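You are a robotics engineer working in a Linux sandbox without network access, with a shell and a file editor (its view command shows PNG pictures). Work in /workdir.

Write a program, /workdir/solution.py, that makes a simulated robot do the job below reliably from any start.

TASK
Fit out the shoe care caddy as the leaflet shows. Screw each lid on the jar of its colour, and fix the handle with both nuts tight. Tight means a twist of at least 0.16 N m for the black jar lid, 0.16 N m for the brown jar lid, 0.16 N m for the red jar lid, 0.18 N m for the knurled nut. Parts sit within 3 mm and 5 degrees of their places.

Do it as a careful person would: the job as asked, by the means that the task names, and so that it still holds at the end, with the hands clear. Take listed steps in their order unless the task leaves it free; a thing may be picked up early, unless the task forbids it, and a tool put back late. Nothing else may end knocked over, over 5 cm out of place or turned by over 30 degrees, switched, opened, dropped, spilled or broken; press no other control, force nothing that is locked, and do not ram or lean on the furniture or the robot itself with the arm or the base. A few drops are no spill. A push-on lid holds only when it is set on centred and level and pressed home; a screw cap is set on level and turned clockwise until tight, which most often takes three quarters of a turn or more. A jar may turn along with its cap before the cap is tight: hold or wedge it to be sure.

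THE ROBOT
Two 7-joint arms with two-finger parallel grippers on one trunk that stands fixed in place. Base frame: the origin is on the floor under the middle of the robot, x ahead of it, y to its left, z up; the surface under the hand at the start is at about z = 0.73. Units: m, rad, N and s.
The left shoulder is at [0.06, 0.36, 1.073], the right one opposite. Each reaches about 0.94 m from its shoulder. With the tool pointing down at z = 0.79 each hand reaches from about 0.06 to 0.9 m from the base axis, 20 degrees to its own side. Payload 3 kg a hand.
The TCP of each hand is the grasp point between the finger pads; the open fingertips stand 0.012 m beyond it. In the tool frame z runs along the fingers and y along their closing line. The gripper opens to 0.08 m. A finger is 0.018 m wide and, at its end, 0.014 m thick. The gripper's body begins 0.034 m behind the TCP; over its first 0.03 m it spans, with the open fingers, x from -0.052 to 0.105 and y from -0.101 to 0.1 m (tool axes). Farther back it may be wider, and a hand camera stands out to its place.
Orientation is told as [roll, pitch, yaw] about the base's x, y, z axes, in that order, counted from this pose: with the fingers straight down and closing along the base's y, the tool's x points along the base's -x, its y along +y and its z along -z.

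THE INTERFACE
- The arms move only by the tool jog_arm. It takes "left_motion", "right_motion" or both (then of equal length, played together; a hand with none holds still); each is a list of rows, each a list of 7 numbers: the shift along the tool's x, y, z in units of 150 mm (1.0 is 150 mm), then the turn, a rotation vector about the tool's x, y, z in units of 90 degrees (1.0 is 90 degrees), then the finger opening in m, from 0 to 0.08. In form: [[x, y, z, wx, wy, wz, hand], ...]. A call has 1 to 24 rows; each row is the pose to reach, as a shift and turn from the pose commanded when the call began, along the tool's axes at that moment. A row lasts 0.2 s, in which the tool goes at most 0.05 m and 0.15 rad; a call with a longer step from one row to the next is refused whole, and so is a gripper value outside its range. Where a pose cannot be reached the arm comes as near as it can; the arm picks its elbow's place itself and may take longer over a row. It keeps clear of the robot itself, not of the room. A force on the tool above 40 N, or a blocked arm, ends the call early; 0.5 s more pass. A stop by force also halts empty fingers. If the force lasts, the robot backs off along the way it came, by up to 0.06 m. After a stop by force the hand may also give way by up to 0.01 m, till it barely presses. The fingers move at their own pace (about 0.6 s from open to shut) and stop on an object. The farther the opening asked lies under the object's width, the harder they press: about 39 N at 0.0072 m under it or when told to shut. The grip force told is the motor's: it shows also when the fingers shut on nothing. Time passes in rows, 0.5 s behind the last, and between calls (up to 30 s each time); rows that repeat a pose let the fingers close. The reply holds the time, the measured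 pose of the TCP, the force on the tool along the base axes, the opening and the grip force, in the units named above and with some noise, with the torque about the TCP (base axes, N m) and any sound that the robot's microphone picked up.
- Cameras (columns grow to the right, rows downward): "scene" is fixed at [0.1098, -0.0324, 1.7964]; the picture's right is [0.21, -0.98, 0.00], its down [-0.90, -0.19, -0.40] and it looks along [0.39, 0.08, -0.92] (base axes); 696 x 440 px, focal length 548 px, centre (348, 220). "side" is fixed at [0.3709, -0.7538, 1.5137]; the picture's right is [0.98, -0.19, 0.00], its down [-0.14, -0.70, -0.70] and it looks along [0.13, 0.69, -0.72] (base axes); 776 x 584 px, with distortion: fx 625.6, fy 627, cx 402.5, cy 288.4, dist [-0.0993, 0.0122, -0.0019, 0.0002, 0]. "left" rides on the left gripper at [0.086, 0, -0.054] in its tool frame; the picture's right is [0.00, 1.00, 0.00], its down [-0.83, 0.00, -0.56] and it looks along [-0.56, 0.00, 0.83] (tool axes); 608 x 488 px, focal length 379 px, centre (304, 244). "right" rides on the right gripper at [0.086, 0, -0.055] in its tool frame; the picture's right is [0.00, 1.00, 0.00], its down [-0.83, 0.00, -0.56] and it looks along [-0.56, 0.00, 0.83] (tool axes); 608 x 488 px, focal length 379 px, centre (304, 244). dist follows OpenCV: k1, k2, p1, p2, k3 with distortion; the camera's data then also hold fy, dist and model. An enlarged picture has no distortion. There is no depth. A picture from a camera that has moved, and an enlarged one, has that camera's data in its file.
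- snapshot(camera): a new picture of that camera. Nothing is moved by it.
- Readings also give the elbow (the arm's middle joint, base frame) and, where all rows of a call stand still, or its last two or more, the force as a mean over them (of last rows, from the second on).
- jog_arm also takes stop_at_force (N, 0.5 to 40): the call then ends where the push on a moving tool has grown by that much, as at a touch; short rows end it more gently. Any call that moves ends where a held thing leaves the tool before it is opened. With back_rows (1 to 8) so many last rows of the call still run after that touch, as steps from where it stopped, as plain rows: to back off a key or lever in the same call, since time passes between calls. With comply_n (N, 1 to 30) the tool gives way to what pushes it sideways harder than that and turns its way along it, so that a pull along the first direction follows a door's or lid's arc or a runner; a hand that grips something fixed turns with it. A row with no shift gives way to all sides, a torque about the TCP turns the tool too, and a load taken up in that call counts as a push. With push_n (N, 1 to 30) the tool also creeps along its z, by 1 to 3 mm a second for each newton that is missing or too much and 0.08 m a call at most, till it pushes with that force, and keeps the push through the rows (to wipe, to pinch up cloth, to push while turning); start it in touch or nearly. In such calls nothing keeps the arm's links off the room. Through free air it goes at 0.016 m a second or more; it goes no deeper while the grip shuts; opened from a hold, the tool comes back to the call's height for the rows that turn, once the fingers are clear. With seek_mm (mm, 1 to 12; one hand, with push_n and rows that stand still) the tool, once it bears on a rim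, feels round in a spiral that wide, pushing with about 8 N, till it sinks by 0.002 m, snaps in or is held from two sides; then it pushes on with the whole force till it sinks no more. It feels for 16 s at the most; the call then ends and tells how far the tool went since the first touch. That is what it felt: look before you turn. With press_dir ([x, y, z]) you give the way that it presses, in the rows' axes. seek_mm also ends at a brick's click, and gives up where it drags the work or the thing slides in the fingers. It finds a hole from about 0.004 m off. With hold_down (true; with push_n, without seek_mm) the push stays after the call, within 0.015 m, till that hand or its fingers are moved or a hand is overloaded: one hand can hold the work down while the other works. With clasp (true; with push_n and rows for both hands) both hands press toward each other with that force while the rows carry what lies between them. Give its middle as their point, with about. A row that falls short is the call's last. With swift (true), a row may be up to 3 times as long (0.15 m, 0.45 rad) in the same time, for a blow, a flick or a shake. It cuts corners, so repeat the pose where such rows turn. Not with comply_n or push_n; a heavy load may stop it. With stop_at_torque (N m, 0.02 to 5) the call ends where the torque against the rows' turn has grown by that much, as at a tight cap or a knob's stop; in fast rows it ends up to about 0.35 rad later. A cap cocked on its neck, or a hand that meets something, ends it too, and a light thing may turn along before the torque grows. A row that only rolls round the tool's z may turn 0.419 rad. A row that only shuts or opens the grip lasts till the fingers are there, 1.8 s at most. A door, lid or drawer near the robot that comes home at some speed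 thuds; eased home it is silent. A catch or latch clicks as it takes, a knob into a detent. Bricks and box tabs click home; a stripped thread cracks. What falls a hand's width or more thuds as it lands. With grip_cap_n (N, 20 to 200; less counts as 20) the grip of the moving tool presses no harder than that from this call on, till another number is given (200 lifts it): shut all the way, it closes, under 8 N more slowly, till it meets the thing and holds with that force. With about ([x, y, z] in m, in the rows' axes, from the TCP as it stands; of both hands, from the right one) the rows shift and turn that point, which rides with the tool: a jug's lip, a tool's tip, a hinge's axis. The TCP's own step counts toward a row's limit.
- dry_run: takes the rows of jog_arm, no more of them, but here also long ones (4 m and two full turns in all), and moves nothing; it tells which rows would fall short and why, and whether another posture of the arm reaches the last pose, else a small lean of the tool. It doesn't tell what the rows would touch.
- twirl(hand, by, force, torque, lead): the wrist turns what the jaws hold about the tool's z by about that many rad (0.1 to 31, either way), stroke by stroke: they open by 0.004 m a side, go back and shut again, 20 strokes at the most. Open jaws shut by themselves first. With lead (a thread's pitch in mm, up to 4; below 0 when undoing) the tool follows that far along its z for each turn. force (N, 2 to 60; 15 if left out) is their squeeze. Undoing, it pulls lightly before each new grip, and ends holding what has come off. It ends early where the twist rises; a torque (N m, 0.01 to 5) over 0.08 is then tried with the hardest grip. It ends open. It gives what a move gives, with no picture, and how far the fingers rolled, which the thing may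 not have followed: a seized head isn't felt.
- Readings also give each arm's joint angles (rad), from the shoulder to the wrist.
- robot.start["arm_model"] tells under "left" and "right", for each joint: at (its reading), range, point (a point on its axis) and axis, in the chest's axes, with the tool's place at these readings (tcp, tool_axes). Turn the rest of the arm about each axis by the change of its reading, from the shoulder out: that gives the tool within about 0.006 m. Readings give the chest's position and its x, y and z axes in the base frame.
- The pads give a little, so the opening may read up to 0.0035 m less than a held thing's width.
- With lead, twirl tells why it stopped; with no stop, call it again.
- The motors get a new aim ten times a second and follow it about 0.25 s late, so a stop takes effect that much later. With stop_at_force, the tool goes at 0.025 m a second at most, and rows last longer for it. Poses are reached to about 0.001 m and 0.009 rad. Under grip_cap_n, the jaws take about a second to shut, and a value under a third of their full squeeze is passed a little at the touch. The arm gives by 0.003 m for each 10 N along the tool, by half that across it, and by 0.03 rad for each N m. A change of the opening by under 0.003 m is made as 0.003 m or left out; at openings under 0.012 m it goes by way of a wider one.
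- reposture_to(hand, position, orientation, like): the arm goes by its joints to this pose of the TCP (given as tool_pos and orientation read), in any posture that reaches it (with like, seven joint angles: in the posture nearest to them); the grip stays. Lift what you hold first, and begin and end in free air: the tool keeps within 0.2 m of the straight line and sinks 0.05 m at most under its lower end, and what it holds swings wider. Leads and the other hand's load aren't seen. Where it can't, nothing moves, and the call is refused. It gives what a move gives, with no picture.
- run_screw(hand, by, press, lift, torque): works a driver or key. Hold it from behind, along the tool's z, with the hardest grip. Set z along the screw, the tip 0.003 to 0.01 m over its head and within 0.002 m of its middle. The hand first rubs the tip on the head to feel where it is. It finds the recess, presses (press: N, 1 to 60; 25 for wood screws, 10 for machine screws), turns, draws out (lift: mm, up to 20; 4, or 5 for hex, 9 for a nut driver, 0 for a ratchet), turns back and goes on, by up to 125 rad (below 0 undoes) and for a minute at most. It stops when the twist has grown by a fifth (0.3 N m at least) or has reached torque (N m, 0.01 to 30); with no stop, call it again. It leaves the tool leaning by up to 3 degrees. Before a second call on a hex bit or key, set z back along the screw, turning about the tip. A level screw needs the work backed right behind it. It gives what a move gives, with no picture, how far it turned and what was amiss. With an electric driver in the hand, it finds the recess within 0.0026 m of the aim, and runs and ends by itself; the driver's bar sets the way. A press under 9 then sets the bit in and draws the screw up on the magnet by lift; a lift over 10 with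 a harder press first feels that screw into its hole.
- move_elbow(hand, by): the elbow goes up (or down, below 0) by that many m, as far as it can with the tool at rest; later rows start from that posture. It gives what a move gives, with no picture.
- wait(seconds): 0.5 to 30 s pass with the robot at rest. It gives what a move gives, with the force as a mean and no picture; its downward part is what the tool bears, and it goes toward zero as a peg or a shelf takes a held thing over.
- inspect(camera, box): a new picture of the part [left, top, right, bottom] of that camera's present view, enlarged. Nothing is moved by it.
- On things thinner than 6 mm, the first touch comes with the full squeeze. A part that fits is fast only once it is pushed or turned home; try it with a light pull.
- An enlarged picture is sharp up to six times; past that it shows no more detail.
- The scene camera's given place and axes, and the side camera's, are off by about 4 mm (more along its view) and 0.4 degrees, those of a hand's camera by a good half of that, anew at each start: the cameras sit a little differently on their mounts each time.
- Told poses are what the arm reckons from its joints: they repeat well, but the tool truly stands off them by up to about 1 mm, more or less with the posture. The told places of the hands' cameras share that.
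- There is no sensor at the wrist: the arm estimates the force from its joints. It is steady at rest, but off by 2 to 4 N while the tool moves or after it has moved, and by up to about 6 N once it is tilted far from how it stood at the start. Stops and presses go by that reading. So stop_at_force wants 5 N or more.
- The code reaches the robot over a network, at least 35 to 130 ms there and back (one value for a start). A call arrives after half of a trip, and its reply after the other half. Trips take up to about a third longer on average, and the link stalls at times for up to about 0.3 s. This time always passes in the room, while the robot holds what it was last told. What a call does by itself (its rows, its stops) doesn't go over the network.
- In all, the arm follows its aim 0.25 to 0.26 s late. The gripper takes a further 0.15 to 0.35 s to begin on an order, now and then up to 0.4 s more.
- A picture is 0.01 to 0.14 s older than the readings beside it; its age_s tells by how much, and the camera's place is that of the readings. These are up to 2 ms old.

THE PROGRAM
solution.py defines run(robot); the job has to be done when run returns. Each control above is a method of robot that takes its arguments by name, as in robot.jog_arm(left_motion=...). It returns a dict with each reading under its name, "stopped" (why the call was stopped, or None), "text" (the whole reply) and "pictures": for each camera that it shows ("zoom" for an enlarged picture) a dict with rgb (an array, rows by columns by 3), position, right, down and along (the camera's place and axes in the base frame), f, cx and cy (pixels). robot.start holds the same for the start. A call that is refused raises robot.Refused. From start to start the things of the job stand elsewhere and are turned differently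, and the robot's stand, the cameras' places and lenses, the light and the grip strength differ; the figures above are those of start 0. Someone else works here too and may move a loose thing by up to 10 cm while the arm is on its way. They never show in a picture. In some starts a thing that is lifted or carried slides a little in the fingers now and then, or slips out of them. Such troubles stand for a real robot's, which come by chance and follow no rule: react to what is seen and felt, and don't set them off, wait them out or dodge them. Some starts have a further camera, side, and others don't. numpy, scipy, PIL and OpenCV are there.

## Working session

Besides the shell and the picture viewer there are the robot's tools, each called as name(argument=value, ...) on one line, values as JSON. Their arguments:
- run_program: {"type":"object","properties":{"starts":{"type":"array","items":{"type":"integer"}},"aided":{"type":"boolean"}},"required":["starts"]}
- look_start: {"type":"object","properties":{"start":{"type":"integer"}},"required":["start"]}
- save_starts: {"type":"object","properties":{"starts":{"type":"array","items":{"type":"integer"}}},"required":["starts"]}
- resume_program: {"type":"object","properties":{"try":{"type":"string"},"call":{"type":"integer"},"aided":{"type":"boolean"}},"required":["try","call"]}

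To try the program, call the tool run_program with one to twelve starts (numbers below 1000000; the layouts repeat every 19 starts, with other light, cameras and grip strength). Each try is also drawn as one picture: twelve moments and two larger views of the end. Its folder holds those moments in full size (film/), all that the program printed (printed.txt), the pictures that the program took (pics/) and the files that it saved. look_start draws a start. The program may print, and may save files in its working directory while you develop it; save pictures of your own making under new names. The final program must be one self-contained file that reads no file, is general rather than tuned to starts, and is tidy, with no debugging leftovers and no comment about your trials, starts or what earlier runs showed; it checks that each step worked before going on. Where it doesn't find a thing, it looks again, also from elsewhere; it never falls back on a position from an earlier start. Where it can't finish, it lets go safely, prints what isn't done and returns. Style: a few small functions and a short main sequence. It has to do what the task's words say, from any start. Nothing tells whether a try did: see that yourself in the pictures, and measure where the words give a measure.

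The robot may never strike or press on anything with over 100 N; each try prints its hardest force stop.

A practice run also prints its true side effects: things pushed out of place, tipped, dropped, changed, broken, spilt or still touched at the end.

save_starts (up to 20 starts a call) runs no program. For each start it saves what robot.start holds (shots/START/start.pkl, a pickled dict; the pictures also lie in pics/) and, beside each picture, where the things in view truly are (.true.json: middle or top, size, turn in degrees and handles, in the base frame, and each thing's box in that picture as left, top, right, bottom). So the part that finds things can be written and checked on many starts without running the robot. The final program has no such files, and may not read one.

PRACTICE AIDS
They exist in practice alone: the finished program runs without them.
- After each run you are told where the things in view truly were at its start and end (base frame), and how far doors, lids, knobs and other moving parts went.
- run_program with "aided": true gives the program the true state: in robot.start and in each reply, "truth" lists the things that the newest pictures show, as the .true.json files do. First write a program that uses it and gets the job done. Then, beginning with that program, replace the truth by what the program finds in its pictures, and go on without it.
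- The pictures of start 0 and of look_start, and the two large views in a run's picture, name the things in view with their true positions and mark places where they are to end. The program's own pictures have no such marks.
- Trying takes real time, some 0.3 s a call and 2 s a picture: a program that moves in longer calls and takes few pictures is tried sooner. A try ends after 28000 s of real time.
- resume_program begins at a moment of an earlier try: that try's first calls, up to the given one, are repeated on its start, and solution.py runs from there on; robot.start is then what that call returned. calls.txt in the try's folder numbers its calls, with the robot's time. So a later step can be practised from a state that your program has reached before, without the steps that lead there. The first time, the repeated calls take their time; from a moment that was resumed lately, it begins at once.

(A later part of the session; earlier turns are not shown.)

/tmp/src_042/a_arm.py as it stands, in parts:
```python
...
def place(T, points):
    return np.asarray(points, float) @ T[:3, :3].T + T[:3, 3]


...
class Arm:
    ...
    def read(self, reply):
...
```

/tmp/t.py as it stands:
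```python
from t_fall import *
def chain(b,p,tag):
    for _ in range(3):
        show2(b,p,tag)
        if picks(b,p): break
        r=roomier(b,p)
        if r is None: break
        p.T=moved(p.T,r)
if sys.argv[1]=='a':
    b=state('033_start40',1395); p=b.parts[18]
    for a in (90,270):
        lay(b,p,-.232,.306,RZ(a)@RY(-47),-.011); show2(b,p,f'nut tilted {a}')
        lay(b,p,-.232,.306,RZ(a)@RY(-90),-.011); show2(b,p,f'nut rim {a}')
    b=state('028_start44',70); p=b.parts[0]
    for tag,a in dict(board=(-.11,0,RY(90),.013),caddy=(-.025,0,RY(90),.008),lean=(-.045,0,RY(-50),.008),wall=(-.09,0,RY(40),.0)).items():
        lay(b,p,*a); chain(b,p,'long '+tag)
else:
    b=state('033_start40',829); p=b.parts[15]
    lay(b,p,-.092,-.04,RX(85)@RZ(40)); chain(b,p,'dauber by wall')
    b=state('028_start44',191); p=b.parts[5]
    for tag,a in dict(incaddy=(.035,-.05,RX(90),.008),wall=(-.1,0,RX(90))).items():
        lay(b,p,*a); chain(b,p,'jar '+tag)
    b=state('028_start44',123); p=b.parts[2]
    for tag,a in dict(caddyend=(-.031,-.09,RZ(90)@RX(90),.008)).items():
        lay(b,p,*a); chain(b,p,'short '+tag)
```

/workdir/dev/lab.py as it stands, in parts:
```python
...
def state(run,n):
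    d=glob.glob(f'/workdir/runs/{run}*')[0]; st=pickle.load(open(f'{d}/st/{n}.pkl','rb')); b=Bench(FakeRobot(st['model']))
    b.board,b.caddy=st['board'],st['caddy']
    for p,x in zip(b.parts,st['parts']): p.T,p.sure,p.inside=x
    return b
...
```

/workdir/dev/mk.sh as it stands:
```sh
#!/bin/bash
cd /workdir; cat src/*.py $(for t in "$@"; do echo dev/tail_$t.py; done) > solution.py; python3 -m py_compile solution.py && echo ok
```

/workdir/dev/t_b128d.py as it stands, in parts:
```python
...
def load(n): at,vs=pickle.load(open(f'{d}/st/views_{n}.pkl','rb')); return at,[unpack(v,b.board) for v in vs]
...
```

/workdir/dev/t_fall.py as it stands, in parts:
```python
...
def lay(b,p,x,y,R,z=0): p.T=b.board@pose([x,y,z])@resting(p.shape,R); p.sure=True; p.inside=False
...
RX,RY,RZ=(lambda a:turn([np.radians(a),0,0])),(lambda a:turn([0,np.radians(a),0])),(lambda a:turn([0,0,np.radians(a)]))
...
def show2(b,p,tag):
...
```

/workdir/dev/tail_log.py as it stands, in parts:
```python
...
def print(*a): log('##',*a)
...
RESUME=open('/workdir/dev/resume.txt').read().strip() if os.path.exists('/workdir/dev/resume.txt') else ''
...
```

```bash
cd /workdir; cat src/i_steps.py; cat dev/tail_log.py; cat dev/t_b128c.py
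```

```text
# ---------------------------------------------------------------- handling

def in_hand(bench, hand, part, views):
    """Measure the held part in the tool frame: it is about as it was, unless it fits plainly better slid between the pads."""
    views = [view.on_tool(bench.things(part)) for view in views]
    shape = SQUEEZED if part.shape is SPONGE and hand.width > 0.05 else part.shape
    firm, free, slides = (0.001, 0.0005, 0.0005, 0.004, 0.006, 0.004), (0.01, 0.001, 0.01, 0.02, 0.15, 0.02), [np.eye(4)]
    if shape is DAUBER:
        shape, free = TIPPED, (0.001, 0.001, 0.002, 0.02, 0.03, 0.02)
        slides = [pose([0, 0, z], turn([0, angle, 0])) for z in (-0.004, 0, 0.004) for angle in (-0.1, -0.05, 0, 0.05, 0.1)]
    hand.held = refit(shape, hand.held, views, firm, free, hinge=inv(hand.held)[:3, 3], motions=slides)[0]
    part.T = hand.T @ hand.held


def take(bench, part, way):
    """Come up to the part, looking at it on the way, and grip it."""
    hand, hold = bench.use(way.hand), way.hold
    hand.shunned.append(way.take)
    hand.travel(back(way.take, 0.12), hold.gape)
    views = [hand.look()]
    hand.jog(back(way.take, 0.06), rest=1)
    bench.confirm(part, way.take @ inv(hold.T), views + [hand.look()])
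    grip = part.T @ hold.T
    if np.linalg.norm(grip[:3, 3] - way.take[:3, 3]) > 0.003 and clearance(grip, hold.gape, bench.obstacles(part)) < 0:
        raise Trouble(f"the {part.name} needs another hold")
    part.sure = part.inside = False
    hand.jog([back(grip, 0.04), grip], stop_at_force=8, rest=1)
    if np.linalg.norm(grip[:3, 3] - hand.T[:3, 3]) > 0.003:
        raise Trouble(f"the fingers met something on their way to the {part.name}")
    hand.jog(hand.T, 0.0, rest=2)
    if not 0.5 * hold.width < hand.opening < hold.width + 0.003:
        raise Trouble(f"the fingers did not close on the {part.name}")
    hand.held, hand.width = inv(hand.T) @ part.T, hold.width
    hand.shunned.pop()
    if part.origin is None:
        part.origin = place(part.T, part.shape.middle)
    if part.shape is not DAUBER:
        in_hand(bench, hand, part, [hand.look()])
    return hand


def halts(part, goal):
    """Tool poses, down to a goal, at which to look at a load; a dauber's tip is told from its hole by the changing background."""
    return [moved(goal, UP * lift) for lift in ((0.034, 0.017, 0) if part.shape is DAUBER else (0,))]


def watch(bench, hand, part, legs):
    """Move the held part leg by leg, with a view after each, and measure it in the hand; gives the views."""
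    views = []
    for leg in legs:
        stopped = hand.jog(leg, step=0.025, rest=2)
        part.T = hand.T @ hand.held
        if stopped or hand.opening < 0.002:
            raise Trouble(f"the {part.name} did not get there: {stopped or 'it has left the fingers'}")
        views.append(hand.look())
    in_hand(bench, hand, part, views if part.shape is DAUBER else views[-1:])
    return views


def carry(bench, hand, part, goal):
    """Bring the held part over whatever is in the way and down to a tool pose; gives the views taken on the way down."""
    stops = halts(part, goal)
    return watch(bench, hand, part, [arch(bench, hand, part, stops[0]), *stops[-2:]])


def lower(hand, path, feel=0, short=0.007):
    """Go down a path as far as a touch allows, feeling for the way on within `feel` mm; tells whether at most `short` is left."""
    tare = hand.force
    hand.jog(path, step=0.005, stop_at_force=10, rest=1)
    if feel and hand.opening > 0.002 and hand.T[2, 3] > path[-1][2, 3] + short:
        hand.jog(hand.T, rest=1, push_n=10, seek_mm=feel, press_dir=(-hand.T[2, :3]).tolist())
        hand.jog(hand.bearing(tare, 0), exact=True)
    return hand.T[2, 3] < path[-1][2, 3] + short


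def withdraw(bench, hand, part):
    """Draw the hand off and see where the part has come to rest."""
    views, start, guess = [], hand.T, part.T
    for away in (0.05, 0.12):
        hand.jog(back(start, away), rest=2)
        views.append(hand.look())
    bench.shoved = part.inside and not bench.track(views)
    bench.confirm(part, guess, views)


def let_go(hand, part):
    part.T, hand.held = hand.T @ hand.held, None
    hand.release(hand.width + 0.007)


def way_in(part):
    """The last stretch to a part's spot, as poses in the spot's frame.

    The long divider comes down askew between the studs; a short one is laid against the long one before it meets the front wall."""
    if part.shape is LONG:
        steps = [(0, 38, 0.25), (0, 38, 0)]
    elif part.shape is SHORT:
        steps = [(-2.5, 52, 0), (-2.5, 40, 0), (1.3, 39, 0), (1.3, 27, 0)]
    else:
        steps = [(0, 1000 * part.drop + height, 0) for height in ((25, 12) if part.shape in (LID, NUT) else (46, 38))]
    return [pose([x / 1000, 0, z / 1000], turn(UP * yaw)) for x, z, yaw in [*steps, (steps[-1][0], 1000 * part.drop, 0)]]


def centre(bench, hand, dauber):
    """Draw the block to its place by a held dauber that stands in it, going past by as much as the dauber can lean."""
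    dauber.T = hand.T @ hand.held
    shift = bench.miss(dauber)[0] * [1, 1, 0]
    goal = moved(hand.T, shift)
    if np.linalg.norm(shift) > 0.0012:
        hand.jog(moved(goal, 0.002 * unit(shift)), stop_at_force=10, rest=1)
        hand.settle(goal, 0.0005)


def insert(bench, hand, part, put):
    """Carry the held part to the caddy, lower it onto its spot and let go."""
    facing = min(part.turns, key=lambda S: np.linalg.norm((bench.goal(part) @ S - put @ hand.held)[:3, :3]))
    steps = way_in(part)
    hand.shunned.append(put)
    views = carry(bench, hand, part, bench.goal(part) @ steps[0] @ facing @ inv(hand.held))
    for feel in (3, 4.5, 6):
        for view in views:
            view.screens.append((part.shape, view.told @ inv(MOUNT) @ hand.held))
        bench.shoved = not bench.track(views, part)
        if bench.shoved:
            raise Trouble("the caddy is not where it was")
        if part.shape is DAUBER:
            bench.update(part.on, views, part)
        path = [bench.goal(part) @ step @ facing @ inv(hand.held) for step in steps]
        ends = (moved(path[-1], UP * lift) for lift in np.arange(15 if part.shape is DAUBER else 5) * 0.001)
        path[-1] = next((T for T in ends if clearance(moved(T, UP * 0.001), hand.opening + 0.004, bench.obstacles(part, part.on)) > 0), None)
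        if path[-1] is None:
            raise Trouble(f"the {part.name} sits badly in the fingers")
        hand.jog(path[0])
        hand.settle(path[1])
        if lower(hand, path[2:], feel, 0.003) if part.shape is NUT else lower(hand, path[2:], feel * (part.drop < 0)):
            hand.shunned.pop()
            if part.shape is DAUBER:
                centre(bench, hand, part)
            let_go(hand, part)
            part.T = part.T @ inv(facing)
            part.T[2, 3] = part.T[2, 3] if part.shape in (LID, NUT) else bench.goal(part)[2, 3]
            return
        views = watch(bench, hand, part, halts(part, at_least(hand.T, path[0][2, 3])))
    raise Trouble(f"the {part.name} does not go in")


def set_down(bench, hand, part, spots):
    """Put the held part on the first of these places that the hand can get to; if it does not get down there, on the next."""
    options = (landings(bench, part, moved(spot, UP * 0.002), Hold(0, inv(hand.held), hand.width, hand.width)) for spot in spots)
    puts = (easiest(hand, poses, hand.width + 0.006, bench.obstacles(part), hand.T)[1] for poses in options)
    for tried, put in enumerate(put for put in puts if put is not None):
        spot = put @ hand.held
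        carry(bench, hand, part, moved(put, UP * 0.04))
        if lower(hand, [moved(spot @ inv(hand.held), -UP * 0.004)], short=0.016) or tried:
            let_go(hand, part)
            return withdraw(bench, hand, part)
    raise Trouble(f"there is no room to set the {part.name} down")


def pass_on(bench, giver, part):
    """Hand the held part over to the other hand; gives that hand's way."""
    taker = next(hand for hand in bench.hands if hand is not giver)
    planned = giver.held
    way, offer = handover(bench, part, giver, planned, giver.width, endings(bench, part, taker))
    if offer is None:
        raise Trouble(f"the {part.name} cannot be handed over")
    carry(bench, giver, part, offer)
    bench.offering = body(giver.T, giver.opening)
    take(bench, part, way._replace(take=part.T @ inv(offer @ planned) @ way.take))
    giver.held, bench.offering = None, []
    giver.release(giver.width + 0.007)
    giver.jog(back(giver.T, 0.12))
    bench.use(taker)
    return way


def slide(bench, part, motion):
    """Press on top of the part with the fingertips and slide it by this motion."""
    middle, obstacles, opening = place(part.T, part.shape.middle), bench.obstacles(part), 0.02 if part.shape is SPONGE else 0.0
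    columns = ((pose(middle + UP * height, downward(yaw)) for height in np.arange(TIP, 0.1, 0.0005)) for yaw in np.arange(12) * np.pi / 6)
    poses = [next(T for T in column if clearance(T, opening, [(part.shape, part.T)]) > 0.001) for column in columns]
    options = ranked(bench, [T for T in poses if clearance(motion @ T, opening, obstacles) > 0], opening, obstacles)
    (_, touch), hand = min(((easiest(hand, options, opening, obstacles), hand) for hand in bench.hands), key=lambda pair: pair[0][0])
    if touch is None:
        raise Trouble(f"no hand can get at the {part.name}")
    bench.use(hand).travel(moved(touch, UP * 0.06), opening)
    hand.jog(moved(touch, UP * 0.005), stop_at_force=8, rest=2)
    tare = hand.force
    hand.jog(moved(hand.T, -UP * 0.007), step=0.002, rest=1)
    for _ in range(2):
        hand.jog(hand.bearing(tare, 6), exact=True, rest=1)
    goal = motion @ hand.T
    if np.linalg.norm((goal - hand.T)[:3, 3]) > 0.006:
        hand.jog(goal, step=0.004, push_n=8)
    elif not hand.jog(goal, step=0.005, stop_at_force=15, rest=1):
        hand.settle(goal, 0.0005)
    hand.jog(moved(hand.T, UP * 0.01), exact=True)
    hand.jog(moved(hand.T, UP * 0.01), 0.06)
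    part.T = motion @ part.T
    withdraw(bench, hand, part)


def nudge(bench, part):
    """Slide a part that is nearly in its place the rest of the way."""
    shift, swing = bench.miss(part)
    slide(bench, part, pose(shift * [1, 1, 0]) @ about(place(part.T, part.shape.middle), UP * swing[2]))


def move(bench, part):
    """Take the part and put it on its spot, or first on a place from which that is possible."""
    way, step = route(bench, part)
    if not way.hand:
        shift, part.sure = roomier(bench, part), False
        if shift is None:
            raise Trouble(f"no hand can take the {part.name} as it lies")
        return slide(bench, part, pose(shift))
    seated = part.shape in (LID, NUT) and bench.within(part, 0.011, 8) or part.shape is DAUBER and part.inside
    hand = take(bench, part, way)
    if step == "stand":
        return set_down(bench, hand, part, standing_spots(bench, part, hand.held))
    if step == "lay":
        return set_down(bench, hand, part, flat_spots(bench, part))
    if step == "pass":
        way = pass_on(bench, hand, part)
    if seated:
        if part.shape is DAUBER:
            centre(bench, hand, part)
        let_go(hand, part)
    else:
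        insert(bench, way.hand, part, way.put)
    if part.shape in (LID, NUT):
        (screw_lid if part.shape is LID else screw_nut)(bench, way.hand, part)
    part.inside = True
    withdraw(bench, way.hand, part)


# ---------------------------------------------------------------- screwing

PITCH = 0.004
WIDE = 0.063


def gaze(bench, hand, part):
    """Measure a part that is being screwed on, and the caddy; gives the part's height over its seat."""
    views = [hand.look()]
    bench.track(views, reaches=(0.002,))
    part.T, share = refit(part.shape, levelled(part.T, part.shape.middle), views, (0.002, 0.002, 0.0007, 0.004, 0.004, 0.001),
                          (0.004, 0.004, 0.005, 0.02, 0.02, 0.001), bench.things(part, part.on))
    if share < 0.35:
        raise Trouble(f"the {part.name} is not where it should be")
    if part.on:
        part.on.T[:2, 3] = part.T[:2, 3]
    return part.T[2, 3] - (bench.caddy @ part.spot)[2, 3]


def lid_hold(bench, point, yaw):
    """The tool pose that holds a lid standing on this point, with the fingertips clear of the dividers."""
    return pose([*point[:2], max(point[2] + 0.0075, bench.caddy[2, 3] + 0.0553) + TIP], downward(yaw))


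def window(bench, hand, lid):
    """The yaws, in clockwise order, through which the open hand can turn round the seated lid."""
    def free(angle):
        T = lid_hold(bench, (bench.caddy @ lid.spot)[:3, 3], heading(hand.T) + angle)
        return (hand.range[6, 0] + 0.2 < hand.q[6] - hand.sign * angle < hand.range[6, 1] - 0.2
                and clearance(T, WIDE, bench.round_lid(lid), 0.004) > 0.003)

    runs = [list(run) for clear, run in itertools.groupby(np.arange(2.2, -2.2, -0.03), free) if clear]
    runs = [run for run in runs if len(run) > 7 and run[0] > -0.25 and run[-1] < 0.25]
    if not runs:
        raise Trouble(f"the hand has no room to turn the {lid.name}")
    return heading(hand.T) + np.linspace(runs[0][0], runs[0][-1], 2 + int(len(runs[0]) * 0.22))[:20]


def stroke(bench, hand, lid, yaws, push):
    """Grip the lid, slide its jar to the middle, press and turn, then open and turn back; gives the turn that it counts for."""
    tare, seat = hand.force, (bench.caddy @ lid.spot)[:3, 3]
    grip, centred = (lid_hold(bench, [*point[:2], lid.T[2, 3]], yaws[0]) for point in (lid.T[:3, 3], seat))
    hand.jog([grip, grip, grip, centred, moved(centred, -UP * GIVE * push)], [WIDE, 0, 0, 0, 0], step=0.004, rest=1, exact=True)
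    if abs(hand.opening - 0.055) > 0.003:
        raise Trouble(f"the fingers did not close on the {lid.name}")
    start = hand.bearing(tare, push)
    path = [moved(about(start[:3, 3], UP * angle) @ start, UP * PITCH * angle / (2 * np.pi)) for angle in yaws - yaws[0]]
    stopped = hand.jog(path, rest=1, exact=True, stop_at_torque=0.45)
    turned_by = -turn_of(hand.T[:3, :3] @ start[:3, :3].T)[2]
    lid.T[:3, 3] = *seat[:2], max(lid.T[2, 3] - PITCH * turned_by / (2 * np.pi), seat[2])
    eased = pose([*seat[:2], hand.T[2, 3]], hand.T[:3, :3])
    way_back = [lid_hold(bench, lid.T[:3, 3], yaw) for yaw in (yaws[0] - turned_by / 2, yaws[0])]
    hand.jog([eased, eased, eased, eased, *way_back], [0, 0, WIDE, WIDE, WIDE, WIDE], rest=1, exact=True)
    return max(turned_by, 1.3 if stopped else 0.2)


def screw_lid(bench, hand, lid):
    """Turn the lid till it sinks no more. Near its seat, press so hard that only a tight lid takes the jar along."""
    hand.jog(lid_hold(bench, lid.T[:3, 3], heading(hand.T)), WIDE, rest=1)
    yaws = window(bench, hand, lid)
    hand.jog([lid_hold(bench, lid.T[:3, 3], yaw) for yaw in np.linspace(heading(hand.T), yaws[0], 3)], rest=1)
    level, idle = gaze(bench, hand, lid), 0.0
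    while level > 0.0035 or idle < 2.5:
        if idle > 10 or level > 0.012:
            raise Trouble(f"the {lid.name} does not run down")
        due = idle + 1.25
        while idle < due:
            idle += stroke(bench, hand, lid, yaws, 20 if level <= 0.0035 or idle > 2.5 else 9)
        height = gaze(bench, hand, lid)
        if height < level - 0.0005:
            level, idle = height, 0.0
    for _ in range(3):
        if not bench.within(lid, 0.001, 5):
            stroke(bench, hand, lid, yaws[:1], 0)
            gaze(bench, hand, lid)


def screw_nut(bench, hand, nut):
    """Run the nut down, centring the hand on it between the spells."""
    gaze(bench, hand, nut)
    for spell in range(12):
        hand.jog(pose(nut.T[:3, 3] + UP * nut.holds[0].T[2, 3], downward(heading(hand.T))), rest=1)
        held = inv(hand.T) @ nut.T
        stopped = hand.read(bench.robot.twirl(hand=hand.side, by=9.0 if spell else 5.0, force=15, torque=0.3, lead=1.0))["stopped"]
        hand.jaws, nut.T = hand.opening, hand.T @ held
        if gaze(bench, hand, nut) < 0.002 and stopped and "torque asked" in stopped:
            return
    raise Trouble("the nut does not get tight")


# ---------------------------------------------------------------- the job

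def back_off(bench, part, home=None):
    """Draw the empty hands up, and have a hand that still holds the part set it down: where it came from, or where there is room."""
    bench.offering = []
    for hand in sorted(bench.hands, key=lambda hand: hand.held is not None):
        hand.jog(hand.T, rest=3)
        if hand.held is not None and hand.opening > 0.002:
            homes = [home] if home is not None and tilt(home) < 0.05 else []
            with contextlib.suppress(Trouble, bench.robot.Refused):
                set_down(bench, bench.use(hand), part, itertools.chain(homes, standing_spots(bench, part, hand.held), flat_spots(bench, part)))
        hand.held = None
        if hand.T[2, 3] < ALOFT - 0.03 or hand.T[2, 2] > -0.9:
            hand.jog(hand.T, min(max(hand.jaws, hand.opening + 0.008), 0.08), rest=2)
            hand.jog(back(hand.T, 0.06), stop_at_force=15)


def fit_in(bench, part):
    """Get one part onto its spot, finding it anew after each mishap."""
    trims, troubles = 0, collections.Counter()
    for _ in range(20):
        home = part.T
        try:
            if bench.shoved:
                bench.review()
            elif not part.sure:
                bench.search(part)
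            elif not part.inside:
                move(bench, part)
            elif trims < 3 and not bench.within(part, part.slack, 3.5):
                trims += 1
                (move if part.shape in (LID, NUT, DAUBER) else nudge)(bench, part)
            else:
                shift, swing = bench.miss(part)
                print(f"{part.name}: {1000 * np.linalg.norm(shift):.1f} mm and {np.degrees(np.linalg.norm(swing)):.1f} degrees off its place")
                return
        except (Trouble, bench.robot.Refused) as trouble:
            print(trouble)
            back_off(bench, part, home)
            troubles[str(trouble)] += 1
            if troubles[str(trouble)] > (1 if "not to be seen" in str(trouble) else 4):
                break
    raise Trouble(f"the {part.name} could not be fitted")


def run(robot):
    bench = Bench(robot)
    try:
        bench.survey()
        for index, part in enumerate(bench.parts):
            if part.shape is HANDLE:
                bench.review()
                for earlier in bench.parts[:index]:
                    if not (earlier.inside and bench.within(earlier, 0.0022, 4)):
                        fit_in(bench, earlier)
            fit_in(bench, part)
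    except (Trouble, robot.Refused) as trouble:
        print(f"Stopping: {trouble}. Not done: {', '.join(part.name for part in bench.parts if not part.inside)}.")
    bench.use(None)


# ---- dev logging
import pickle, time, os, traceback, builtins
np.set_printoptions(precision=4,suppress=True,linewidth=220)
_LOG=open('log.txt','w'); _B=[None]; _N=[0]
def log(*a): builtins.print(*a,file=_LOG,flush=True)
def print(*a): log('##',*a)
def err(A,B): return np.r_[(A[:3,3]-B[:3,3])*1000,turn_of(A[:3,:3]@B[:3,:3].T)*1000].round(1)
_NAMES={id(v):k for k,v in list(globals().items()) if isinstance(v,Shape)}
_Q=[0]; _fit=fit
def fit(shape,guess,views,reach,*a,**k):
    T,sh=_fit(shape,guess,views,reach,*a,**k)
    if not _Q[0]: log(f'   fit {_NAMES[id(shape)]} n={len(views)} r={reach*1000:.0f} share={sh:.2f}',err(T,guess))
    return T,sh
_locate=locate
def locate(part,sweep,others,*a):
    _Q[0]+=1; t=time.process_time(); r=_locate(part,sweep,others,*a); _Q[0]-=1
    log(f'  locate {part.name} {r[0]:.2f}',r[1] is not None and (place(inv(_B[0].board)@r[1],part.shape.middle)*1000).round(),r[1] is not None and r[1][:3,2].round(2),f'{time.process_time()-t:.0f}s'); return r
_route=route
def route(bench,part):
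    t=time.process_time(); w,d=_route(bench,part); Z=pose(bench.board[:3,3],DOWN)
    log(f'== {part.name} {w.hand and w.hand.side} {d} cost={w.cost:.1f}',*([f'hold={w.hold.cost:.2f} w={w.hold.width} take',err(w.take,Z).round(),'put',w.put is not None and err(w.put,Z).round()] if w.hand else []),f'{time.process_time()-t:.0f}s'); return w,d
class _Robot:
    def __init__(s,r): s.r=r; s.start=r.start; s.Refused=r.Refused
    def __getattr__(s,k):
        def call(**a):
            _N[0]+=1
            try: r=getattr(s.r,k)(**a)
            except s.Refused as e: log('  REFUSED',k,e); raise
            if k=='snapshot': log(f' #{_N[0]} look {a["camera"]}'); return r
            h=a.get('hand') or ('left' if 'left_motion' in a else 'right'); opts={x:y for x,y in a.items() if x in('push_n','stop_at_force','by','seek_mm')}
            snd=[l for l in r['text'].split('\n') if l.startswith(('sound','heard','micro'))]
            log(f' #{_N[0]} {k[:5]} {h[0]} t={r["clock"]:.0f}',(np.array(r[h+'_tool_pos'])*1000).round(1),np.round(r[h+'_orientation'],2),'F',np.round(r[h+'_force']).astype(int),*(['Tz',r[h+'_wrist_torque'][2]] if 'stop_at_torque' in a or k=='twirl' else []),f'op={r[h+"_opening"]*1000:.1f}',opts or '',(r['stopped'] or '')[:110],*snd)
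            return r
        return call
_init=Bench.__init__
def _newinit(self,robot): _init(self,robot); _B[0]=self; self.reviewed=False
Bench.__init__=_newinit
def _save():
    b=_B[0]; os.makedirs('st',exist_ok=True)
    pickle.dump(dict(board=b.board,caddy=b.caddy,hands=[(h.correction,h.wood) for h in b.hands],parts=[(p.T,p.sure,p.inside) for p in b.parts],model=b.robot.start['arm_model']),open(f'st/{_N[0]}.pkl','wb'))
_fit_in=fit_in
def fit_in(bench,part):
    if part.inside and RESUME and not bench.reviewed: return
    _save(); log(f'STATE {_N[0]} {part.name}'); _fit_in(bench,part)
RESUME=open('/workdir/dev/resume.txt').read().strip() if os.path.exists('/workdir/dev/resume.txt') else ''
_run=run
def run(robot):
    t=time.time()
    if RESUME:
        st=pickle.load(open(f'/workdir/runs/{RESUME}','rb')); robot.start.setdefault('arm_model',st['model']); _N[0]=int(os.path.basename(RESUME)[:-4])
        def survey(b):
            b.board,b.caddy=st['board'],st['caddy']
            for h,(c,w) in zip(b.hands,st['hands']): h.correction,h.wood=c,w; h.jaws=min(round(h.opening,3),.08)
            for p,x in zip(b.parts,st['parts']): p.T,p.sure,p.inside=x
            import glob; fs=sorted(glob.glob(f'/workdir/runs/{os.path.dirname(RESUME)}/views_*.pkl'),key=lambda f:int(f.split('_')[-1][:-4]))[:4]
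            for k,f in enumerate(fs): b.hands[k//2].surveyed+=[_unpack(d,b.board) for d in pickle.load(open(f,'rb'))[1]]
        Bench.survey=survey
    try: _run(_Robot(robot))
    except Exception: log(traceback.format_exc()); builtins.print(traceback.format_exc()[-600:])
    _LOG.close(); L=[l[3:].strip() for l in open('log.txt') if l.startswith('##')]
    builtins.print(f'{time.time()-t:.0f}s;',' | '.join(l.replace(' mm and ','/').replace(' degrees off its place','')[:90] for l in L))
_gaze=gaze
def gaze(b,h,p):
    r=_gaze(b,h,p); log(f'   height {r*1000:.1f}'); return r

def _pack(v): return dict(told=v.told,T=v.T,f=v.f,centre=v.centre,wood=v.wood,jpg=cv2.imencode('.jpg',v.levels[0].clip(0,255).astype(np.uint8),[cv2.IMWRITE_JPEG_QUALITY,97])[1],fing=v.screens[0][1],op=round(2000*v.screens[0][0].solids[0].corners[:,1].max()/-1))
_look_at=Bench.look_at
def _new_look_at(self,x,y,d,hand=None):
    vs=_look_at(self,x,y,d,hand); _save(); pickle.dump(((x,y,d),[_pack(v) for v in vs]),open(f'st/views_{_N[0]}.pkl','wb')); return vs
Bench.look_at=_new_look_at
_cal=Bench.calibrate
def _new_cal(self,hand):
    vs=_cal(self,hand); os.makedirs('st',exist_ok=True); pickle.dump((None,[_pack(v) for v in vs]),open(f'st/views_{_N[0]}.pkl','wb')); return vs
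Bench.calibrate=_new_cal
_nudge=nudge
def nudge(b,p):
    s,w=b.miss(p); print('nudge',(s*1000).round(1),np.degrees(w).round(1)); _nudge(b,p)
_review=Bench.review
def _new_review(self):
    log('REVIEW'); _review(self); self.reviewed=True
    for p in self.parts:
        if p.inside: log('   review',p.name,(self.miss(p)[0]*1000).round(1),np.degrees(self.miss(p)[1]).round(1))
Bench.review=_new_review
_again=Hand.look_again
def _new_again(self):
    vs=_again(self); _save(); pickle.dump(('again',[_pack(v) for v in vs]),open(f'st/views_{_N[0]}.pkl','wb')); return vs
Hand.look_again=_new_again
_spot=Bench.spot
def _new_spot(self,part,views,guess,reach,*but):
    _Q[0]+=1; t=time.process_time(); r=_spot(self,part,views,guess,reach,*but); _Q[0]-=1
    log(f'  spot {part.name} guess',(self.on_board(part,guess)*1000).round(),f'reach {reach:.2f} but',[p.name for p in but],f'-> {r[0]:.2f}',(place(inv(self.board)@r[1],part.shape.middle)*1000).round(),(self.board[:3,:3].T@r[1][:3,:3])[2].round(2),f'{time.process_time()-t:.0f}s'); return r
Bench.spot=_new_spot
_strayed=Bench.strayed
def _new_strayed(self,*a):
    _Q[0]+=1; r=_strayed(self,*a); _Q[0]-=1; return r
Bench.strayed=_new_strayed
_arch=arch
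def arch(b,h,p,goal):
    path=_arch(b,h,p,goal); log('   arch z',np.array([place(T@h.held,p.shape.cloud)[:,2].min()-b.board[2,3] for T in path[::4]]).round(3)*1000); return path
def _unpack(d,board):
    v=View.__new__(View); v.told,v.T,v.f,v.centre,v.wood=d['told'],d['T'],d['f'],d['centre'],d['wood']
    im=cv2.imdecode(d['jpg'],1).astype(np.float32); v.levels=[im]; v.size=np.array(im.shape[1::-1]); v.former=None
    v.screens=[(fingers(abs(d['op'])),d['fing']),(RACKS,board)]; return v
from lab import *
b=state('042_start128',598); d=glob.glob('/workdir/runs/042_start128')[0]
def load(n): at,vs=pickle.load(open(f'{d}/st/views_{n}.pkl','rb')); return at,[unpack(v,b.board) for v in vs]
brush=b.parts[11]; brush.origin=place(brush.T,BRUSH.middle); b.right.surveyed=load(22)[1]+load(37)[1]; b.left.surveyed=load(55)[1]+load(70)[1]
def one(c):
    n,reach,g=c; at,vs=load(n); t=time.time()
    if at=='again':
        for v,f in zip(vs,b.right.surveyed if n==659 else b.left.surveyed): v.former=f
    guess=moved(brush.T,place(b.board,[*g,.03])-place(brush.T,BRUSH.middle))
    s,T=b.spot(brush,vs,guess,reach); return f'{n} {s:.2f} {(b.on_board(brush,T)*1000).round()} {place(T,BRUSH.middle)[2]:.3f} {T[:3,2].round(2)} {time.time()-t:.0f}s'
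if __name__=='__main__':
    import multiprocessing as mp
    g=(.134,-.291)
    print(*mp.Pool(2).map(one,[(628,.14,g),(659,1,g),(674,.25,g),(708,1,g),(822,.14,g),(840,1,g),(855,.14,(.252,.308)),(744,1,g),(777,1,g)],1),sep='\n')
```

```bash
cd /workdir; dev/mk.sh log; cd dev; export PYTHONPATH=.:$PYTHONPATH OMP_NUM_THREADS=1; cat lab.py; time python3 t_b128c.py; cat t_fall.py | head -40
```

```text
ok
import glob, json, pickle, os, sys, time
from PIL import Image
for _f in sorted(glob.glob('/workdir/src/*.py')): exec(compile(open(_f).read(),_f,'exec'))
np.set_printoptions(precision=4,suppress=True,linewidth=170)
def loadpic(path):
    path=path[:-4] if path.endswith('.png') else path
    c=json.load(open(path+'.json')); c['rgb']=np.array(Image.open(path+'.png').convert('RGB')); return c
def survey(s):
    d=glob.glob(f'/workdir/runs/0*_start{s}/survey.pkl')
    if not d: return None
    log=pickle.load(open(d[0],'rb'))
    for l in log: l[2]['rgb']=cv2.imdecode(l[2]['rgb'],1)
    return log
def draw(view,items,scale=1.5,gamma=0.7,color=(0,255,255),others=()):
    im=cv2.resize(view.levels[0],None,fx=scale,fy=scale,interpolation=cv2.INTER_CUBIC); im=(255*(np.clip(im,0,255)/255.)**gamma).astype(np.uint8)
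    for shape,T in items:
        i=shape.contour(place(inv(T),view.T[:3,3])); P=place(T,shape.points[i]); P=P[view.shows(P,others)]
        for u,v in (view.pixels(P)+.5)*scale-.5: cv2.circle(im,(int(u*16),int(v*16)),14,color,-1,cv2.LINE_AA,4)
    return im
def tile(ims,cols,out):
    h=max(i.shape[0] for i in ims); w=max(i.shape[1] for i in ims); W=np.zeros((h*((len(ims)+cols-1)//cols),w*cols,3),np.uint8)
    for k,i in enumerate(ims): W[h*(k//cols):h*(k//cols)+i.shape[0],w*(k%cols):w*(k%cols)+i.shape[1]]=i
    Image.fromarray(W).save(out)
def calibrated(s):
    """views of a survey with corrections, caddy pose, truth"""
    f=f'/workdir/dev/cache_{s}.pkl'; log=survey(s)
    if not log: return None
    if not os.path.exists(f):
        ld=[t for t in log[0][-1] if t['name']=='long divider'][0]['centre']; out={}
        for side in ('right','left'):
            vs=[View(l[2],screens=[(fingers(80),l[3])]) for l in log if l[0]==side and l[1]=='caddy']
            T,sh=fit(CADDY,pose([ld[0]+.127,ld[1],.741]),vs,.003,(.01,.01,.004,.004,.004,.03),mount=(.002,.004)); assert sh>.75
            out[side]=(inv(vs[0].told)@vs[0].T,T)
        pickle.dump(out,open(f,'wb'))
    out=pickle.load(open(f,'rb')); vs=[]
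    for l in log:
        v=View(l[2],out[l[0]][0],[(fingers(80),l[3])]); v.side,v.tag=l[0],l[1]; vs.append(v)
    return vs,out['right'][1],log[0][-1]
def unpack(d,board):
    v=View.__new__(View); v.told,v.T,v.f,v.centre,v.wood=d['told'],d['T'],d['f'],d['centre'],d['wood']
    im=cv2.imdecode(d['jpg'],1).astype(np.float32); v.levels=[im]; v.size=np.array(im.shape[1::-1]); v.former=None
    v.screens=[(fingers(abs(d['op'])),d['fing']),(RACKS,board)]; return v
class FakeRobot:
    def __init__(s,model):
        s.start=pickle.load(open('/workdir/shots/0/start.pkl','rb')); s.start['arm_model']=model
def state(run,n):
    d=glob.glob(f'/workdir/runs/{run}*')[0]; st=pickle.load(open(f'{d}/st/{n}.pkl','rb')); b=Bench(FakeRobot(st['model']))
    b.board,b.caddy=st['board'],st['caddy']
    for p,x in zip(b.parts,st['parts']): p.T,p.sure,p.inside=x
    return b
def viewsets(run,board):
    d=glob.glob(f'/workdir/runs/{run}*')[0]; out={}
    for f in sorted(glob.glob(d+'/st/views_*.pkl'),key=lambda f:int(f.split('_')[-1][:-4])):
        at,vs=pickle.load(open(f,'rb')); out[int(f.split('_')[-1][:-4])]=(at,[unpack(v,board) for v in vs])
    return out
628 0.69 [ 183. -378.] 0.751 [-0.06  0.05 -1.  ] 35s
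659 0.78 [ 182. -376.] 0.753 [-0.01  0.02 -1.  ] 56s
674 0.41 [ 154. -395.] 0.757 [-0.1  -0.05 -0.99] 38s
708 0.00 [ 134. -291.] 0.771 [0.14 0.   0.99] 43s
822 0.51 [ 171. -369.] 0.757 [ 0.31 -0.33 -0.89] 37s
840 0.42 [131. -17.] 0.767 [ 0.52 -0.    0.85] 32s
855 0.40 [242. 273.] 0.757 [-0.34 -0.06  0.94] 32s
744 0.53 [-94.  64.] 0.763 [0.01 0.01 1.  ] 39s
777 0.58 [ 31. -46.] 0.774 [0.06 0.   1.  ] 43s
from lab import *
def lay(b,p,x,y,R,z=0): p.T=b.board@pose([x,y,z])@resting(p.shape,R); p.sure=True; p.inside=False
def show(tag,b,p):
    t=time.time(); w,step=route(b,p); s=f'{tag}: {step} {time.time()-t:.0f}s'
    if w.hand:
        s+=f' {w.hand.side} cost={w.cost:.1f} width={w.hold.width} lean={np.degrees(np.arccos(-w.take[2,2])):.0f} tipz={(place(w.take,[0,0,TIP])[2]-b.board[2,3])*1000:.1f}'
        if step=='stand': s+=f' putlean={np.degrees(np.arccos(-w.put[2,2])):.0f}'
        if step=='pass':
            t=time.time(); other=[h for h in b.hands if h is not w.hand][0]; o,T=handover(b,p,w.hand,inv(w.hold.T),w.hold.width,endings(b,p,other))
            s+=f' -> {o.cost:.1f} giver z {T[:3,2].round(2)} taker z {o.take[:3,2].round(2)} room {clearance(o.take,o.hold.gape,body(T,w.hold.width+.007))*1000:.0f} {time.time()-t:.0f}s'
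    else: t=time.time(); r=roomier(b,p); s+=f' drag {None if r is None else (r*1000).round()} {time.time()-t:.0f}s'
    print(s,flush=True)
RX,RY,RZ=(lambda a:turn([np.radians(a),0,0])),(lambda a:turn([0,np.radians(a),0])),(lambda a:turn([0,0,np.radians(a)]))
if __name__=='__main__':
  if sys.argv[1]=='a':
    b=state('028_start44',123); p=b.parts[2]
    for tag,a in dict(board=(-.12,0,RZ(20)@RX(90)),board2=(-.11,-.15,RZ(70)@RX(90)),caddy=(-.031,-.02,RZ(90)@RX(90),.008),caddyend=(-.031,-.09,RZ(90)@RX(90),.008),lean=(-.04,-.05,RZ(90)@RX(50),.008),back=(.035,-.04,RZ(90)@RX(90),.008),end=(-.12,0,RZ(20)@RY(90))).items():
        lay(b,p,*a); show('short '+tag,b,p)
    b=state('028_start44',70); p=b.parts[0]
    for tag,a in dict(board=(-.11,0,RY(90),.013),caddy=(-.025,0,RY(90),.008),caddy2=(-.025,0,RY(-90),.008),lean=(-.045,0,RY(-50),.008),top=(0,0,RZ(40)@RY(90),.04)).items():
        lay(b,p,*a); show('long '+tag,b,p)
  elif sys.argv[1]=='b':
    b=state('028_start44',191); p=b.parts[5]
    for tag,a in dict(side=(-.12,0,RZ(20)@RX(90)),side2=(-.12,.0,RZ(110)@RX(90)),upside=(-.12,0,RX(180))).items():
        lay(b,p,*a); show('jar '+tag,b,p)
    b=state('028_start44',538); p=b.parts[8]
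    lay(b,p,-.12,0,RX(180)); show('lid upside',b,p)
  else:
    b=state('028_start44',1027); p=b.parts[14]
    lay(b,p,-.12,0,RZ(30)@RX(85)); show('dauber lying',b,p)
    b=state('028_start44',1189); p=b.parts[18]
    lay(b,p,-.12,0,RX(180)); show('nut upside',b,p)
    for a in (0,90,180,270): lay(b,p,-.232,.306,RZ(a)@RY(-47),-.011); show(f'nut tilted {a}',b,p)
    b=state('028_start44',945); p=b.parts[11]
    lay(b,p,-.125,0,RY(90)); show('brush side',b,p)
def show2(b,p,tag):
    t=time.time(); w,step=route(b,p); s=f'{tag}: {step} {time.time()-t:.0f}s'
    if w.hand:
        s+=f' {w.hand.side} cost={w.cost:.1f} hold={w.hold.cost:.2f} width={w.hold.width} lean={np.degrees(np.arccos(-w.take[2,2])):.0f} yaw={heading(w.take):.1f} z={w.take[:3,2].round(2)}'
        if step=='stand':
real	3m6.245s
user	5m47.384s
sys	0m4.248s
```

```bash
cd /workdir/dev; export PYTHONPATH=.:$PYTHONPATH OMP_NUM_THREADS=1; cat > t_b128e.py <<'E'
from t_fall import *
b=state('042_start128',598); p=b.parts[11]
for tag,a in dict(true=(.182,-.377,RZ(float(sys.argv[1]))@RY(180),-.011),front=(-.125,0,RY(180)),side=(-.125,0,RY(90))).items():
    lay(b,p,*a); show2(b,p,tag)
E
sed -n 40,60p t_fall.py; python3 t_b128e.py 0 & python3 t_nuts.py | tail -22; wait; grep -n "look\|##" ../runs/042_start128/log.txt | sed -n '/#59[0-9]/,/#63[0-9]/p' | head -20; sed -n 596,612p ../runs/042_start128/calls.txt | cut -c1-160
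```

```text
        if step=='stand':
            t=time.time(); held=inv(w.hold.T)
            for k,spot in enumerate(standing_spots(b,p,held)):
                put=easiest(w.hand,landings(b,p,moved(spot,UP*.002),Hold(0,w.hold.T,w.hold.width,w.hold.width)),w.hold.width+.006,b.obstacles(p),w.take)[1]
                if put is not None: s+=f' -> #{k} at {(b.on_board(p,spot)*1000).round()} tilt {np.degrees(tilt(spot)):.0f} tool z {put[:3,2].round(2)} camz {put[2,0]:.2f} {time.time()-t:.0f}s'; break
            else: s+=' NO PUT'
    else: t=time.time(); r=roomier(b,p); s+=f' drag {None if r is None else (r*1000).round()} {time.time()-t:.0f}s'
    print(s,flush=True)
true: pass 81s right cost=7.4 hold=1.16 width=0.048 lean=0 yaw=-1.6 z=[-0. -0. -1.]
front: lay 8s drag [-8. -0.  0.] 6s
side: pass 35s right cost=7.4 hold=1.41 width=0.045 lean=0 yaw=1.6 z=[-0. -0. -1.]
041_start122 838 0.60 [-0.99 -0.12  0.05] [-229.6  369.9    0.5]
041_start122 838 0.62 [-0.99 -0.12  0.05] [-229.6  369.9    0.6]
041_start122 823 0.64 [-0.99 -0.16  0.03] [-229.7  368.9    0.6]
041_start122 905 0.00 [0. 0. 1.] [204. 342.  -6.]
041_start122 890 0.49 [-0.5   0.13  0.85] [-226.3  368.3   -3.1]
036_start103 926 0.68 [-0.99 -0.14  0.06] [-229.8  367.7    1.1]
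036_start103 1049 0.69 [-0.99 -0.13  0.06] [-230.1  365.4    0.8]
039_start113 941 0.69 [-1.   -0.04 -0.02] [-227.5  342.9    1.7]
039_start113 987 0.66 [-1.   -0.05 -0.02] [-227.6  342.9    1.9]
037_start107 804 0.86 [-0.76 -0.01  0.64] [-225.1  293.1   -0.9]
039_start114 1042 0.83 [-0.76 -0.08  0.65] [-224.1  308.6    1.7]
039_start115 861 0.89 [-0.75 -0.04  0.66] [-226.3  374.6   -0.5]
039_start109 745 0.92 [0.01 0.01 1.  ] [-180.8  323.8    7.8]
039_start113 1027 0.83 [-0.01  0.01  1.  ] [-181.6  171.7    7.4]
041_start121 842 0.94 [0.02 0.01 1.  ] [-89.3 339.7   7.9]
039_start111 828 0.88 [ 0. -0.  1.] [-139.6  209.2    7.2]
039_start112 766 0.96 [0.02 0.01 1.  ] [-152.3  196.2    7.6]
905: #596 look right
907: #598 look right
911:## sponge: 0.6 mm and 0.2 degrees off its place
917: #602 look right
919: #604 look right
924: #607 look right
929:## the brush did not get there: stopped in row 4 (right hand): the held thing left the tool; the commanded pose is now the measured one
937: #616 look right
940: #619 look right
943: #622 look right
946: #625 look right
949: #628 look right
956: #632 look right
596 1034.3 s snapshot
597 1035.7 s jog_arm
598 1035.7 s snapshot
599 1039.0 s jog_arm
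600 1040.8 s reposture_to
601 1042.0 s jog_arm
602 1042.0 s snapshot
603 1043.2 s jog_arm
604 1043.3 s snapshot
605 1046.7 s jog_arm
606 1048.8 s jog_arm
607 1048.8 s snapshot
608 1050.4 s jog_arm
609 1051.8 s jog_arm
610 1053.1 s jog_arm
611 1054.9 s jog_arm
612 1057.8 s jog_arm
```

```bash
cd /workdir; ls runs/042_start128/st | sort -n | tr '\n' ' '; sed -n 925,950p runs/042_start128/log.txt | cut -c1-200; python3 - <<'E'
import re
p='/workdir/dev/tail_log.py'; s=open(p).read()
old="            import glob; fs="
new="""            st0=pickle.load(open(f'/workdir/runs/{os.path.dirname(RESUME)}/'+min((f for f in os.listdir(f'/workdir/runs/{os.path.dirname(RESUME)}') if f[0].isdigit() and int(f[:-4])>=70),key=lambda f:int(f[:-4])),'rb'))
            for p,x in zip(b.parts,st0['parts']):
                if x[0] is not None and p.T is not None and np.abs(x[0]-p.T).max()>.02: p.origin=place(x[0],p.shape.middle)
            import glob; fs="""
assert s.count(old)==1; open(p,'w').write(s.replace(old,new))
E
python3 - <<'E'
import pickle,numpy as np
for n in (70,598,628):
    st=pickle.load(open(f'/workdir/runs/042_start128/st/{n}.pkl','rb')); T,s,i=st['parts'][11]; print(n,None if T is None else T[:3,3].round(3),s,i)
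E
echo 042_start128/st/628.pkl > dev/resume.txt; dev/mk.sh log
```

```text
views_1025.pkl views_103.pkl views_1056.pkl views_1071.pkl views_1098.pkl views_1129.pkl views_1144.pkl views_1171.pkl views_1202.pkl views_1217.pkl views_1244.pkl views_1275.pkl views_1290.pkl views_1316.pkl views_1343.pkl views_22.pkl views_37.pkl views_55.pkl views_628.pkl views_659.pkl views_674.pkl views_70.pkl views_708.pkl views_726.pkl views_744.pkl views_759.pkl views_777.pkl views_792.pkl views_807.pkl views_822.pkl views_840.pkl views_855.pkl views_881.pkl views_912.pkl views_927.pkl views_953.pkl views_984.pkl views_999.pkl 37.pkl 70.pkl 103.pkl 146.pkl 173.pkl 197.pkl 221.pkl 248.pkl 272.pkl 296.pkl 410.pkl 500.pkl 555.pkl 598.pkl 628.pkl 659.pkl 674.pkl 708.pkl 726.pkl 744.pkl 759.pkl 777.pkl 792.pkl 807.pkl 822.pkl 840.pkl 855.pkl 881.pkl 912.pkl 927.pkl 953.pkl 984.pkl 999.pkl 1025.pkl 1056.pkl 1071.pkl 1098.pkl 1129.pkl 1144.pkl 1171.pkl 1202.pkl 1217.pkl 1244.pkl 1275.pkl 1290.pkl 1316.pkl 1343.pkl    fit BRUSH n=1 r=2 share=0.82 [ 0.1  0.1  0.3  0.2  0.2 -2. ]
   fit BRUSH n=1 r=6 share=0.82 [ 0.1  0.   0.3  1.8  0.4 -2.3]
   arch z [58. 58. 59. 61. 62. 64. 65.]
 #608 jog_a r t=1050 [ 696.  -308.6  855.8] [0.08 0.11 0.68] F [-1  0  0] op=12.4  stopped in row 4 (right hand): the held thing left the tool; the commanded pose is now the measured one
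## the brush did not get there: stopped in row 4 (right hand): the held thing left the tool; the commanded pose is now the measured one
 #609 jog_a l t=1052 [ 419.7  340.5 1249. ] [0.   0.01 0.  ] F [ 2 -2  0] op=79.6  
 #610 jog_a r t=1053 [ 696.2 -308.6  855.8] [0.08 0.1  0.68] F [ 0 -1 -1] op=0.0  
 #611 jog_a r t=1055 [ 696.2 -308.6  855.8] [0.08 0.1  0.68] F [ 0 -1 -1] op=8.0  
 #612 jog_a r t=1058 [ 703.7 -307.6  915.1] [0.08 0.1  0.68] F [ 0  0 -1] op=8.0 {'stop_at_force': 15} 
 #613 jog_a r t=1059 [ 704.2 -308.1  970.1] [0.08 0.1  0.68] F [0 0 0] op=8.0  
 #614 repos r t=1062 [ 610.5 -266.7  970.4] [ 0.  -0.  -1.1] F [1 0 0] op=8.0  
 #615 jog_a r t=1063 [ 610.6 -266.8  949.6] [-0.  -0.  -1.1] F [ 0 -1  0] op=8.0  
 #616 look right
 #617 repos r t=1065 [ 682.9 -300.8  969.8] [0.  0.5 0. ] F [1 0 0] op=8.0  
 #618 jog_a r t=1066 [ 683.  -300.7  950.1] [ 0.    0.49 -0.  ] F [ 0 -1  1] op=8.0  
 #619 look right
 #620 repos r t=1069 [ 589.4 -301.2  969.6] [ 0.  0. -0.] F [0 0 0] op=8.0  
 #621 jog_a r t=1070 [ 589.8 -300.   950.5] [0.   0.   0.01] F [0 0 0] op=8.0  
 #622 look right
 #623 repos r t=1072 [ 614.2 -336.9  969.4] [0.  0.  1.2] F [0 1 0] op=8.0  
 #624 jog_a r t=1073 [ 614.5 -336.2  950.2] [-0.   0.   1.2] F [0 0 0] op=8.0  
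 #625 look right
 #626 repos r t=1075 [ 642.5 -314.5  969.8] [0.  0.1 2.4] F [ 0  0 -1] op=8.0  
 #627 jog_a r t=1076 [ 642.5 -313.5  950.4] [0.  0.1 2.4] F [0 0 0] op=8.0  
 #628 look right
   fit CADDY n=5 r=2 share=0.78 [-1.  -0.4 -0.1  1.9 -0.4  0.9]
70 [ 0.686 -0.309  0.74 ] True False
598 [ 0.686 -0.309  0.74 ] True False
628 [ 0.699 -0.301  0.809] False False
ok
```

resume_program(try="042_start128", call=612)

```text
start 128: the program ran to its end; ended at 1828 s after 311 calls; force stops 0; side effects: none; picture: runs/043_start128/film.png
truly, at the start (base frame, m): long divider middle [0.441, -0.009, 0.763], turned -90.0 degrees; short divider middle [0.473, -0.214, 0.763], turned -90.0 degrees; short divider middle [0.473, -0.256, 0.763], turned -90.0 degrees; short divider middle [0.473, -0.298, 0.763], turned -90.0 degrees; black cream jar middle [0.654, 0.38, 0.766], turned 26.0 degrees; black cream dauber middle [0.388, -0.234, 0.789], turned -90.0 degrees; brown cream jar middle [0.559, 0.302, 0.766], turned 82.0 degrees; brown cream dauber middle [0.388, -0.289, 0.789], turned -90.0 degrees; red cream jar middle [0.477, 0.302, 0.766], turned 2.0 degrees; red cream dauber middle [0.388, -0.344, 0.789], turned -90.0 degrees; dauber block middle [0.558, -0.254, 0.763], turned -90.0 degrees; shine sponge middle [0.727, -0.163, 0.754], turned -64.0 degrees; horsehair brush middle [0.688, -0.309, 0.762], turned 36.0 degrees; caddy handle middle [0.385, -0.009, 0.748], turned -90.0 degrees; black jar lid middle [0.685, 0.187, 0.745], turned -102.0 degrees; brown jar lid middle [0.601, 0.224, 0.748], turned 17.0 degrees
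truly, at the end (base frame, m): long divider middle [0.569, -0.01, 0.771], turned -90.0 degrees; short divider middle [0.536, 0.059, 0.771], turned -90.0 degrees; short divider middle [0.536, -0.01, 0.771], turned -90.0 degrees; short divider middle [0.536, -0.079, 0.771], turned -90.0 degrees; black cream jar middle [0.536, 0.095, 0.774], turned -164.0 degrees; black cream dauber middle [0.602, 0.108, 0.809], turned -60.0 degrees; brown cream jar middle [0.536, 0.025, 0.774], turned -125.0 degrees; brown cream dauber middle [0.601, 0.075, 0.809], turned -63.0 degrees; red cream jar middle [0.537, -0.045, 0.774], turned 114.0 degrees; red cream dauber middle [0.601, 0.042, 0.809], turned -67.0 degrees; dauber block middle [0.602, 0.075, 0.771], turned -90.0 degrees; shine sponge middle [0.537, -0.113, 0.773], turned -91.0 degrees; horsehair brush middle [0.601, -0.063, 0.771], turned -90.0 degrees; caddy handle middle [0.567, -0.009, 0.866], turned -90.0 degrees; black jar lid middle [0.536, 0.095, 0.795], turned -129.0 degrees; brown jar lid middle [0.536, 0.025, 0.795], turned 57.0 degrees
560s; brush: 1.6/0.4 | dauber block: 0.4/0.2 | black dauber: 1.3/0.0 | brown dauber: 0.7/0.0 | red dauber: 1.5/0.0 | handle: 0.8/0.2 | nut: 1.1/0.0 | nut: 0.5/0.0
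```

```bash
cd /workdir; rm dev/resume.txt; grep -n "==\|spot\|##" runs/043_start128/log.txt | head -20 | cut -c1-220
```

```text
23:  spot brush guess [ 134. -291.] reach 0.14 but [] -> 0.76 [ 182. -377.   11.] [-0.02  0.   -1.  ] 27s
24:== brush right pass cost=7.4 hold=1.16 w=0.048 take [ 152. -402.    3.   18.    8.  690.] put False 20s
87:## brush: 1.6 mm and 0.4 degrees off its place
89:== dauber block right insert cost=2.5 hold=0.24 w=0.048 take [ -10. -256.   48.  -11.   -4. 1572.] put [  35.   73.   66.   -0.   -5. 1576.] 1s
128:## dauber block: 0.4 mm and 0.2 degrees off its place
130:== black dauber right insert cost=1.7 hold=0.00 w=0.022 take [-180. -225.   84.   -1.  -13. -544.] put [ 36. 118. 103.   1.  -0.   6.] 1s
180:## black dauber: 1.3 mm and 0.0 degrees off its place
182:== brown dauber right insert cost=1.7 hold=0.00 w=0.022 take [-180. -280.   84.   -8.    3.  847.] put [  36.   85.  103.   -0.    2. 1316.] 1s
232:== brown dauber left insert cost=1.5 hold=0.00 w=0.022 take [  35.   83.  105.   -0.   -0. 1049.] put [  36.   85.  103.   -2.    0. 1061.] 1s
257:## brown dauber: 0.7 mm and 0.0 degrees off its place
259:== red dauber right insert cost=1.8 hold=0.00 w=0.022 take [-179. -335.   84.  -11.   -2.  636.] put [  36.   52.  104.   -0.    2. 1058.] 1s
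314:## red dauber: 1.5 mm and 0.0 degrees off its place
366:== handle left insert cost=1.7 hold=0.00 w=0.026 take [ -183.    -0.    14.     2.     1. -1571.] put [    2.    -0.   130.    -0.    -2. -1564.] 0s
405:## handle: 0.8 mm and 0.2 degrees off its place
407:== nut left insert cost=1.7 hold=0.00 w=0.025 take [-189.  376.   16.   -9.    1. 1361.] put [  0. 143. 156.  -0.  -0. 791.] 1s
483:## nut: 1.1 mm and 0.0 degrees off its place
485:== nut left insert cost=1.8 hold=0.00 w=0.025 take [-125.  180.   17.  -21.    1.  394.] put [   2. -144.  156.    1.   -2.  534.] 1s
561:## nut: 0.5 mm and 0.0 degrees off its place
```

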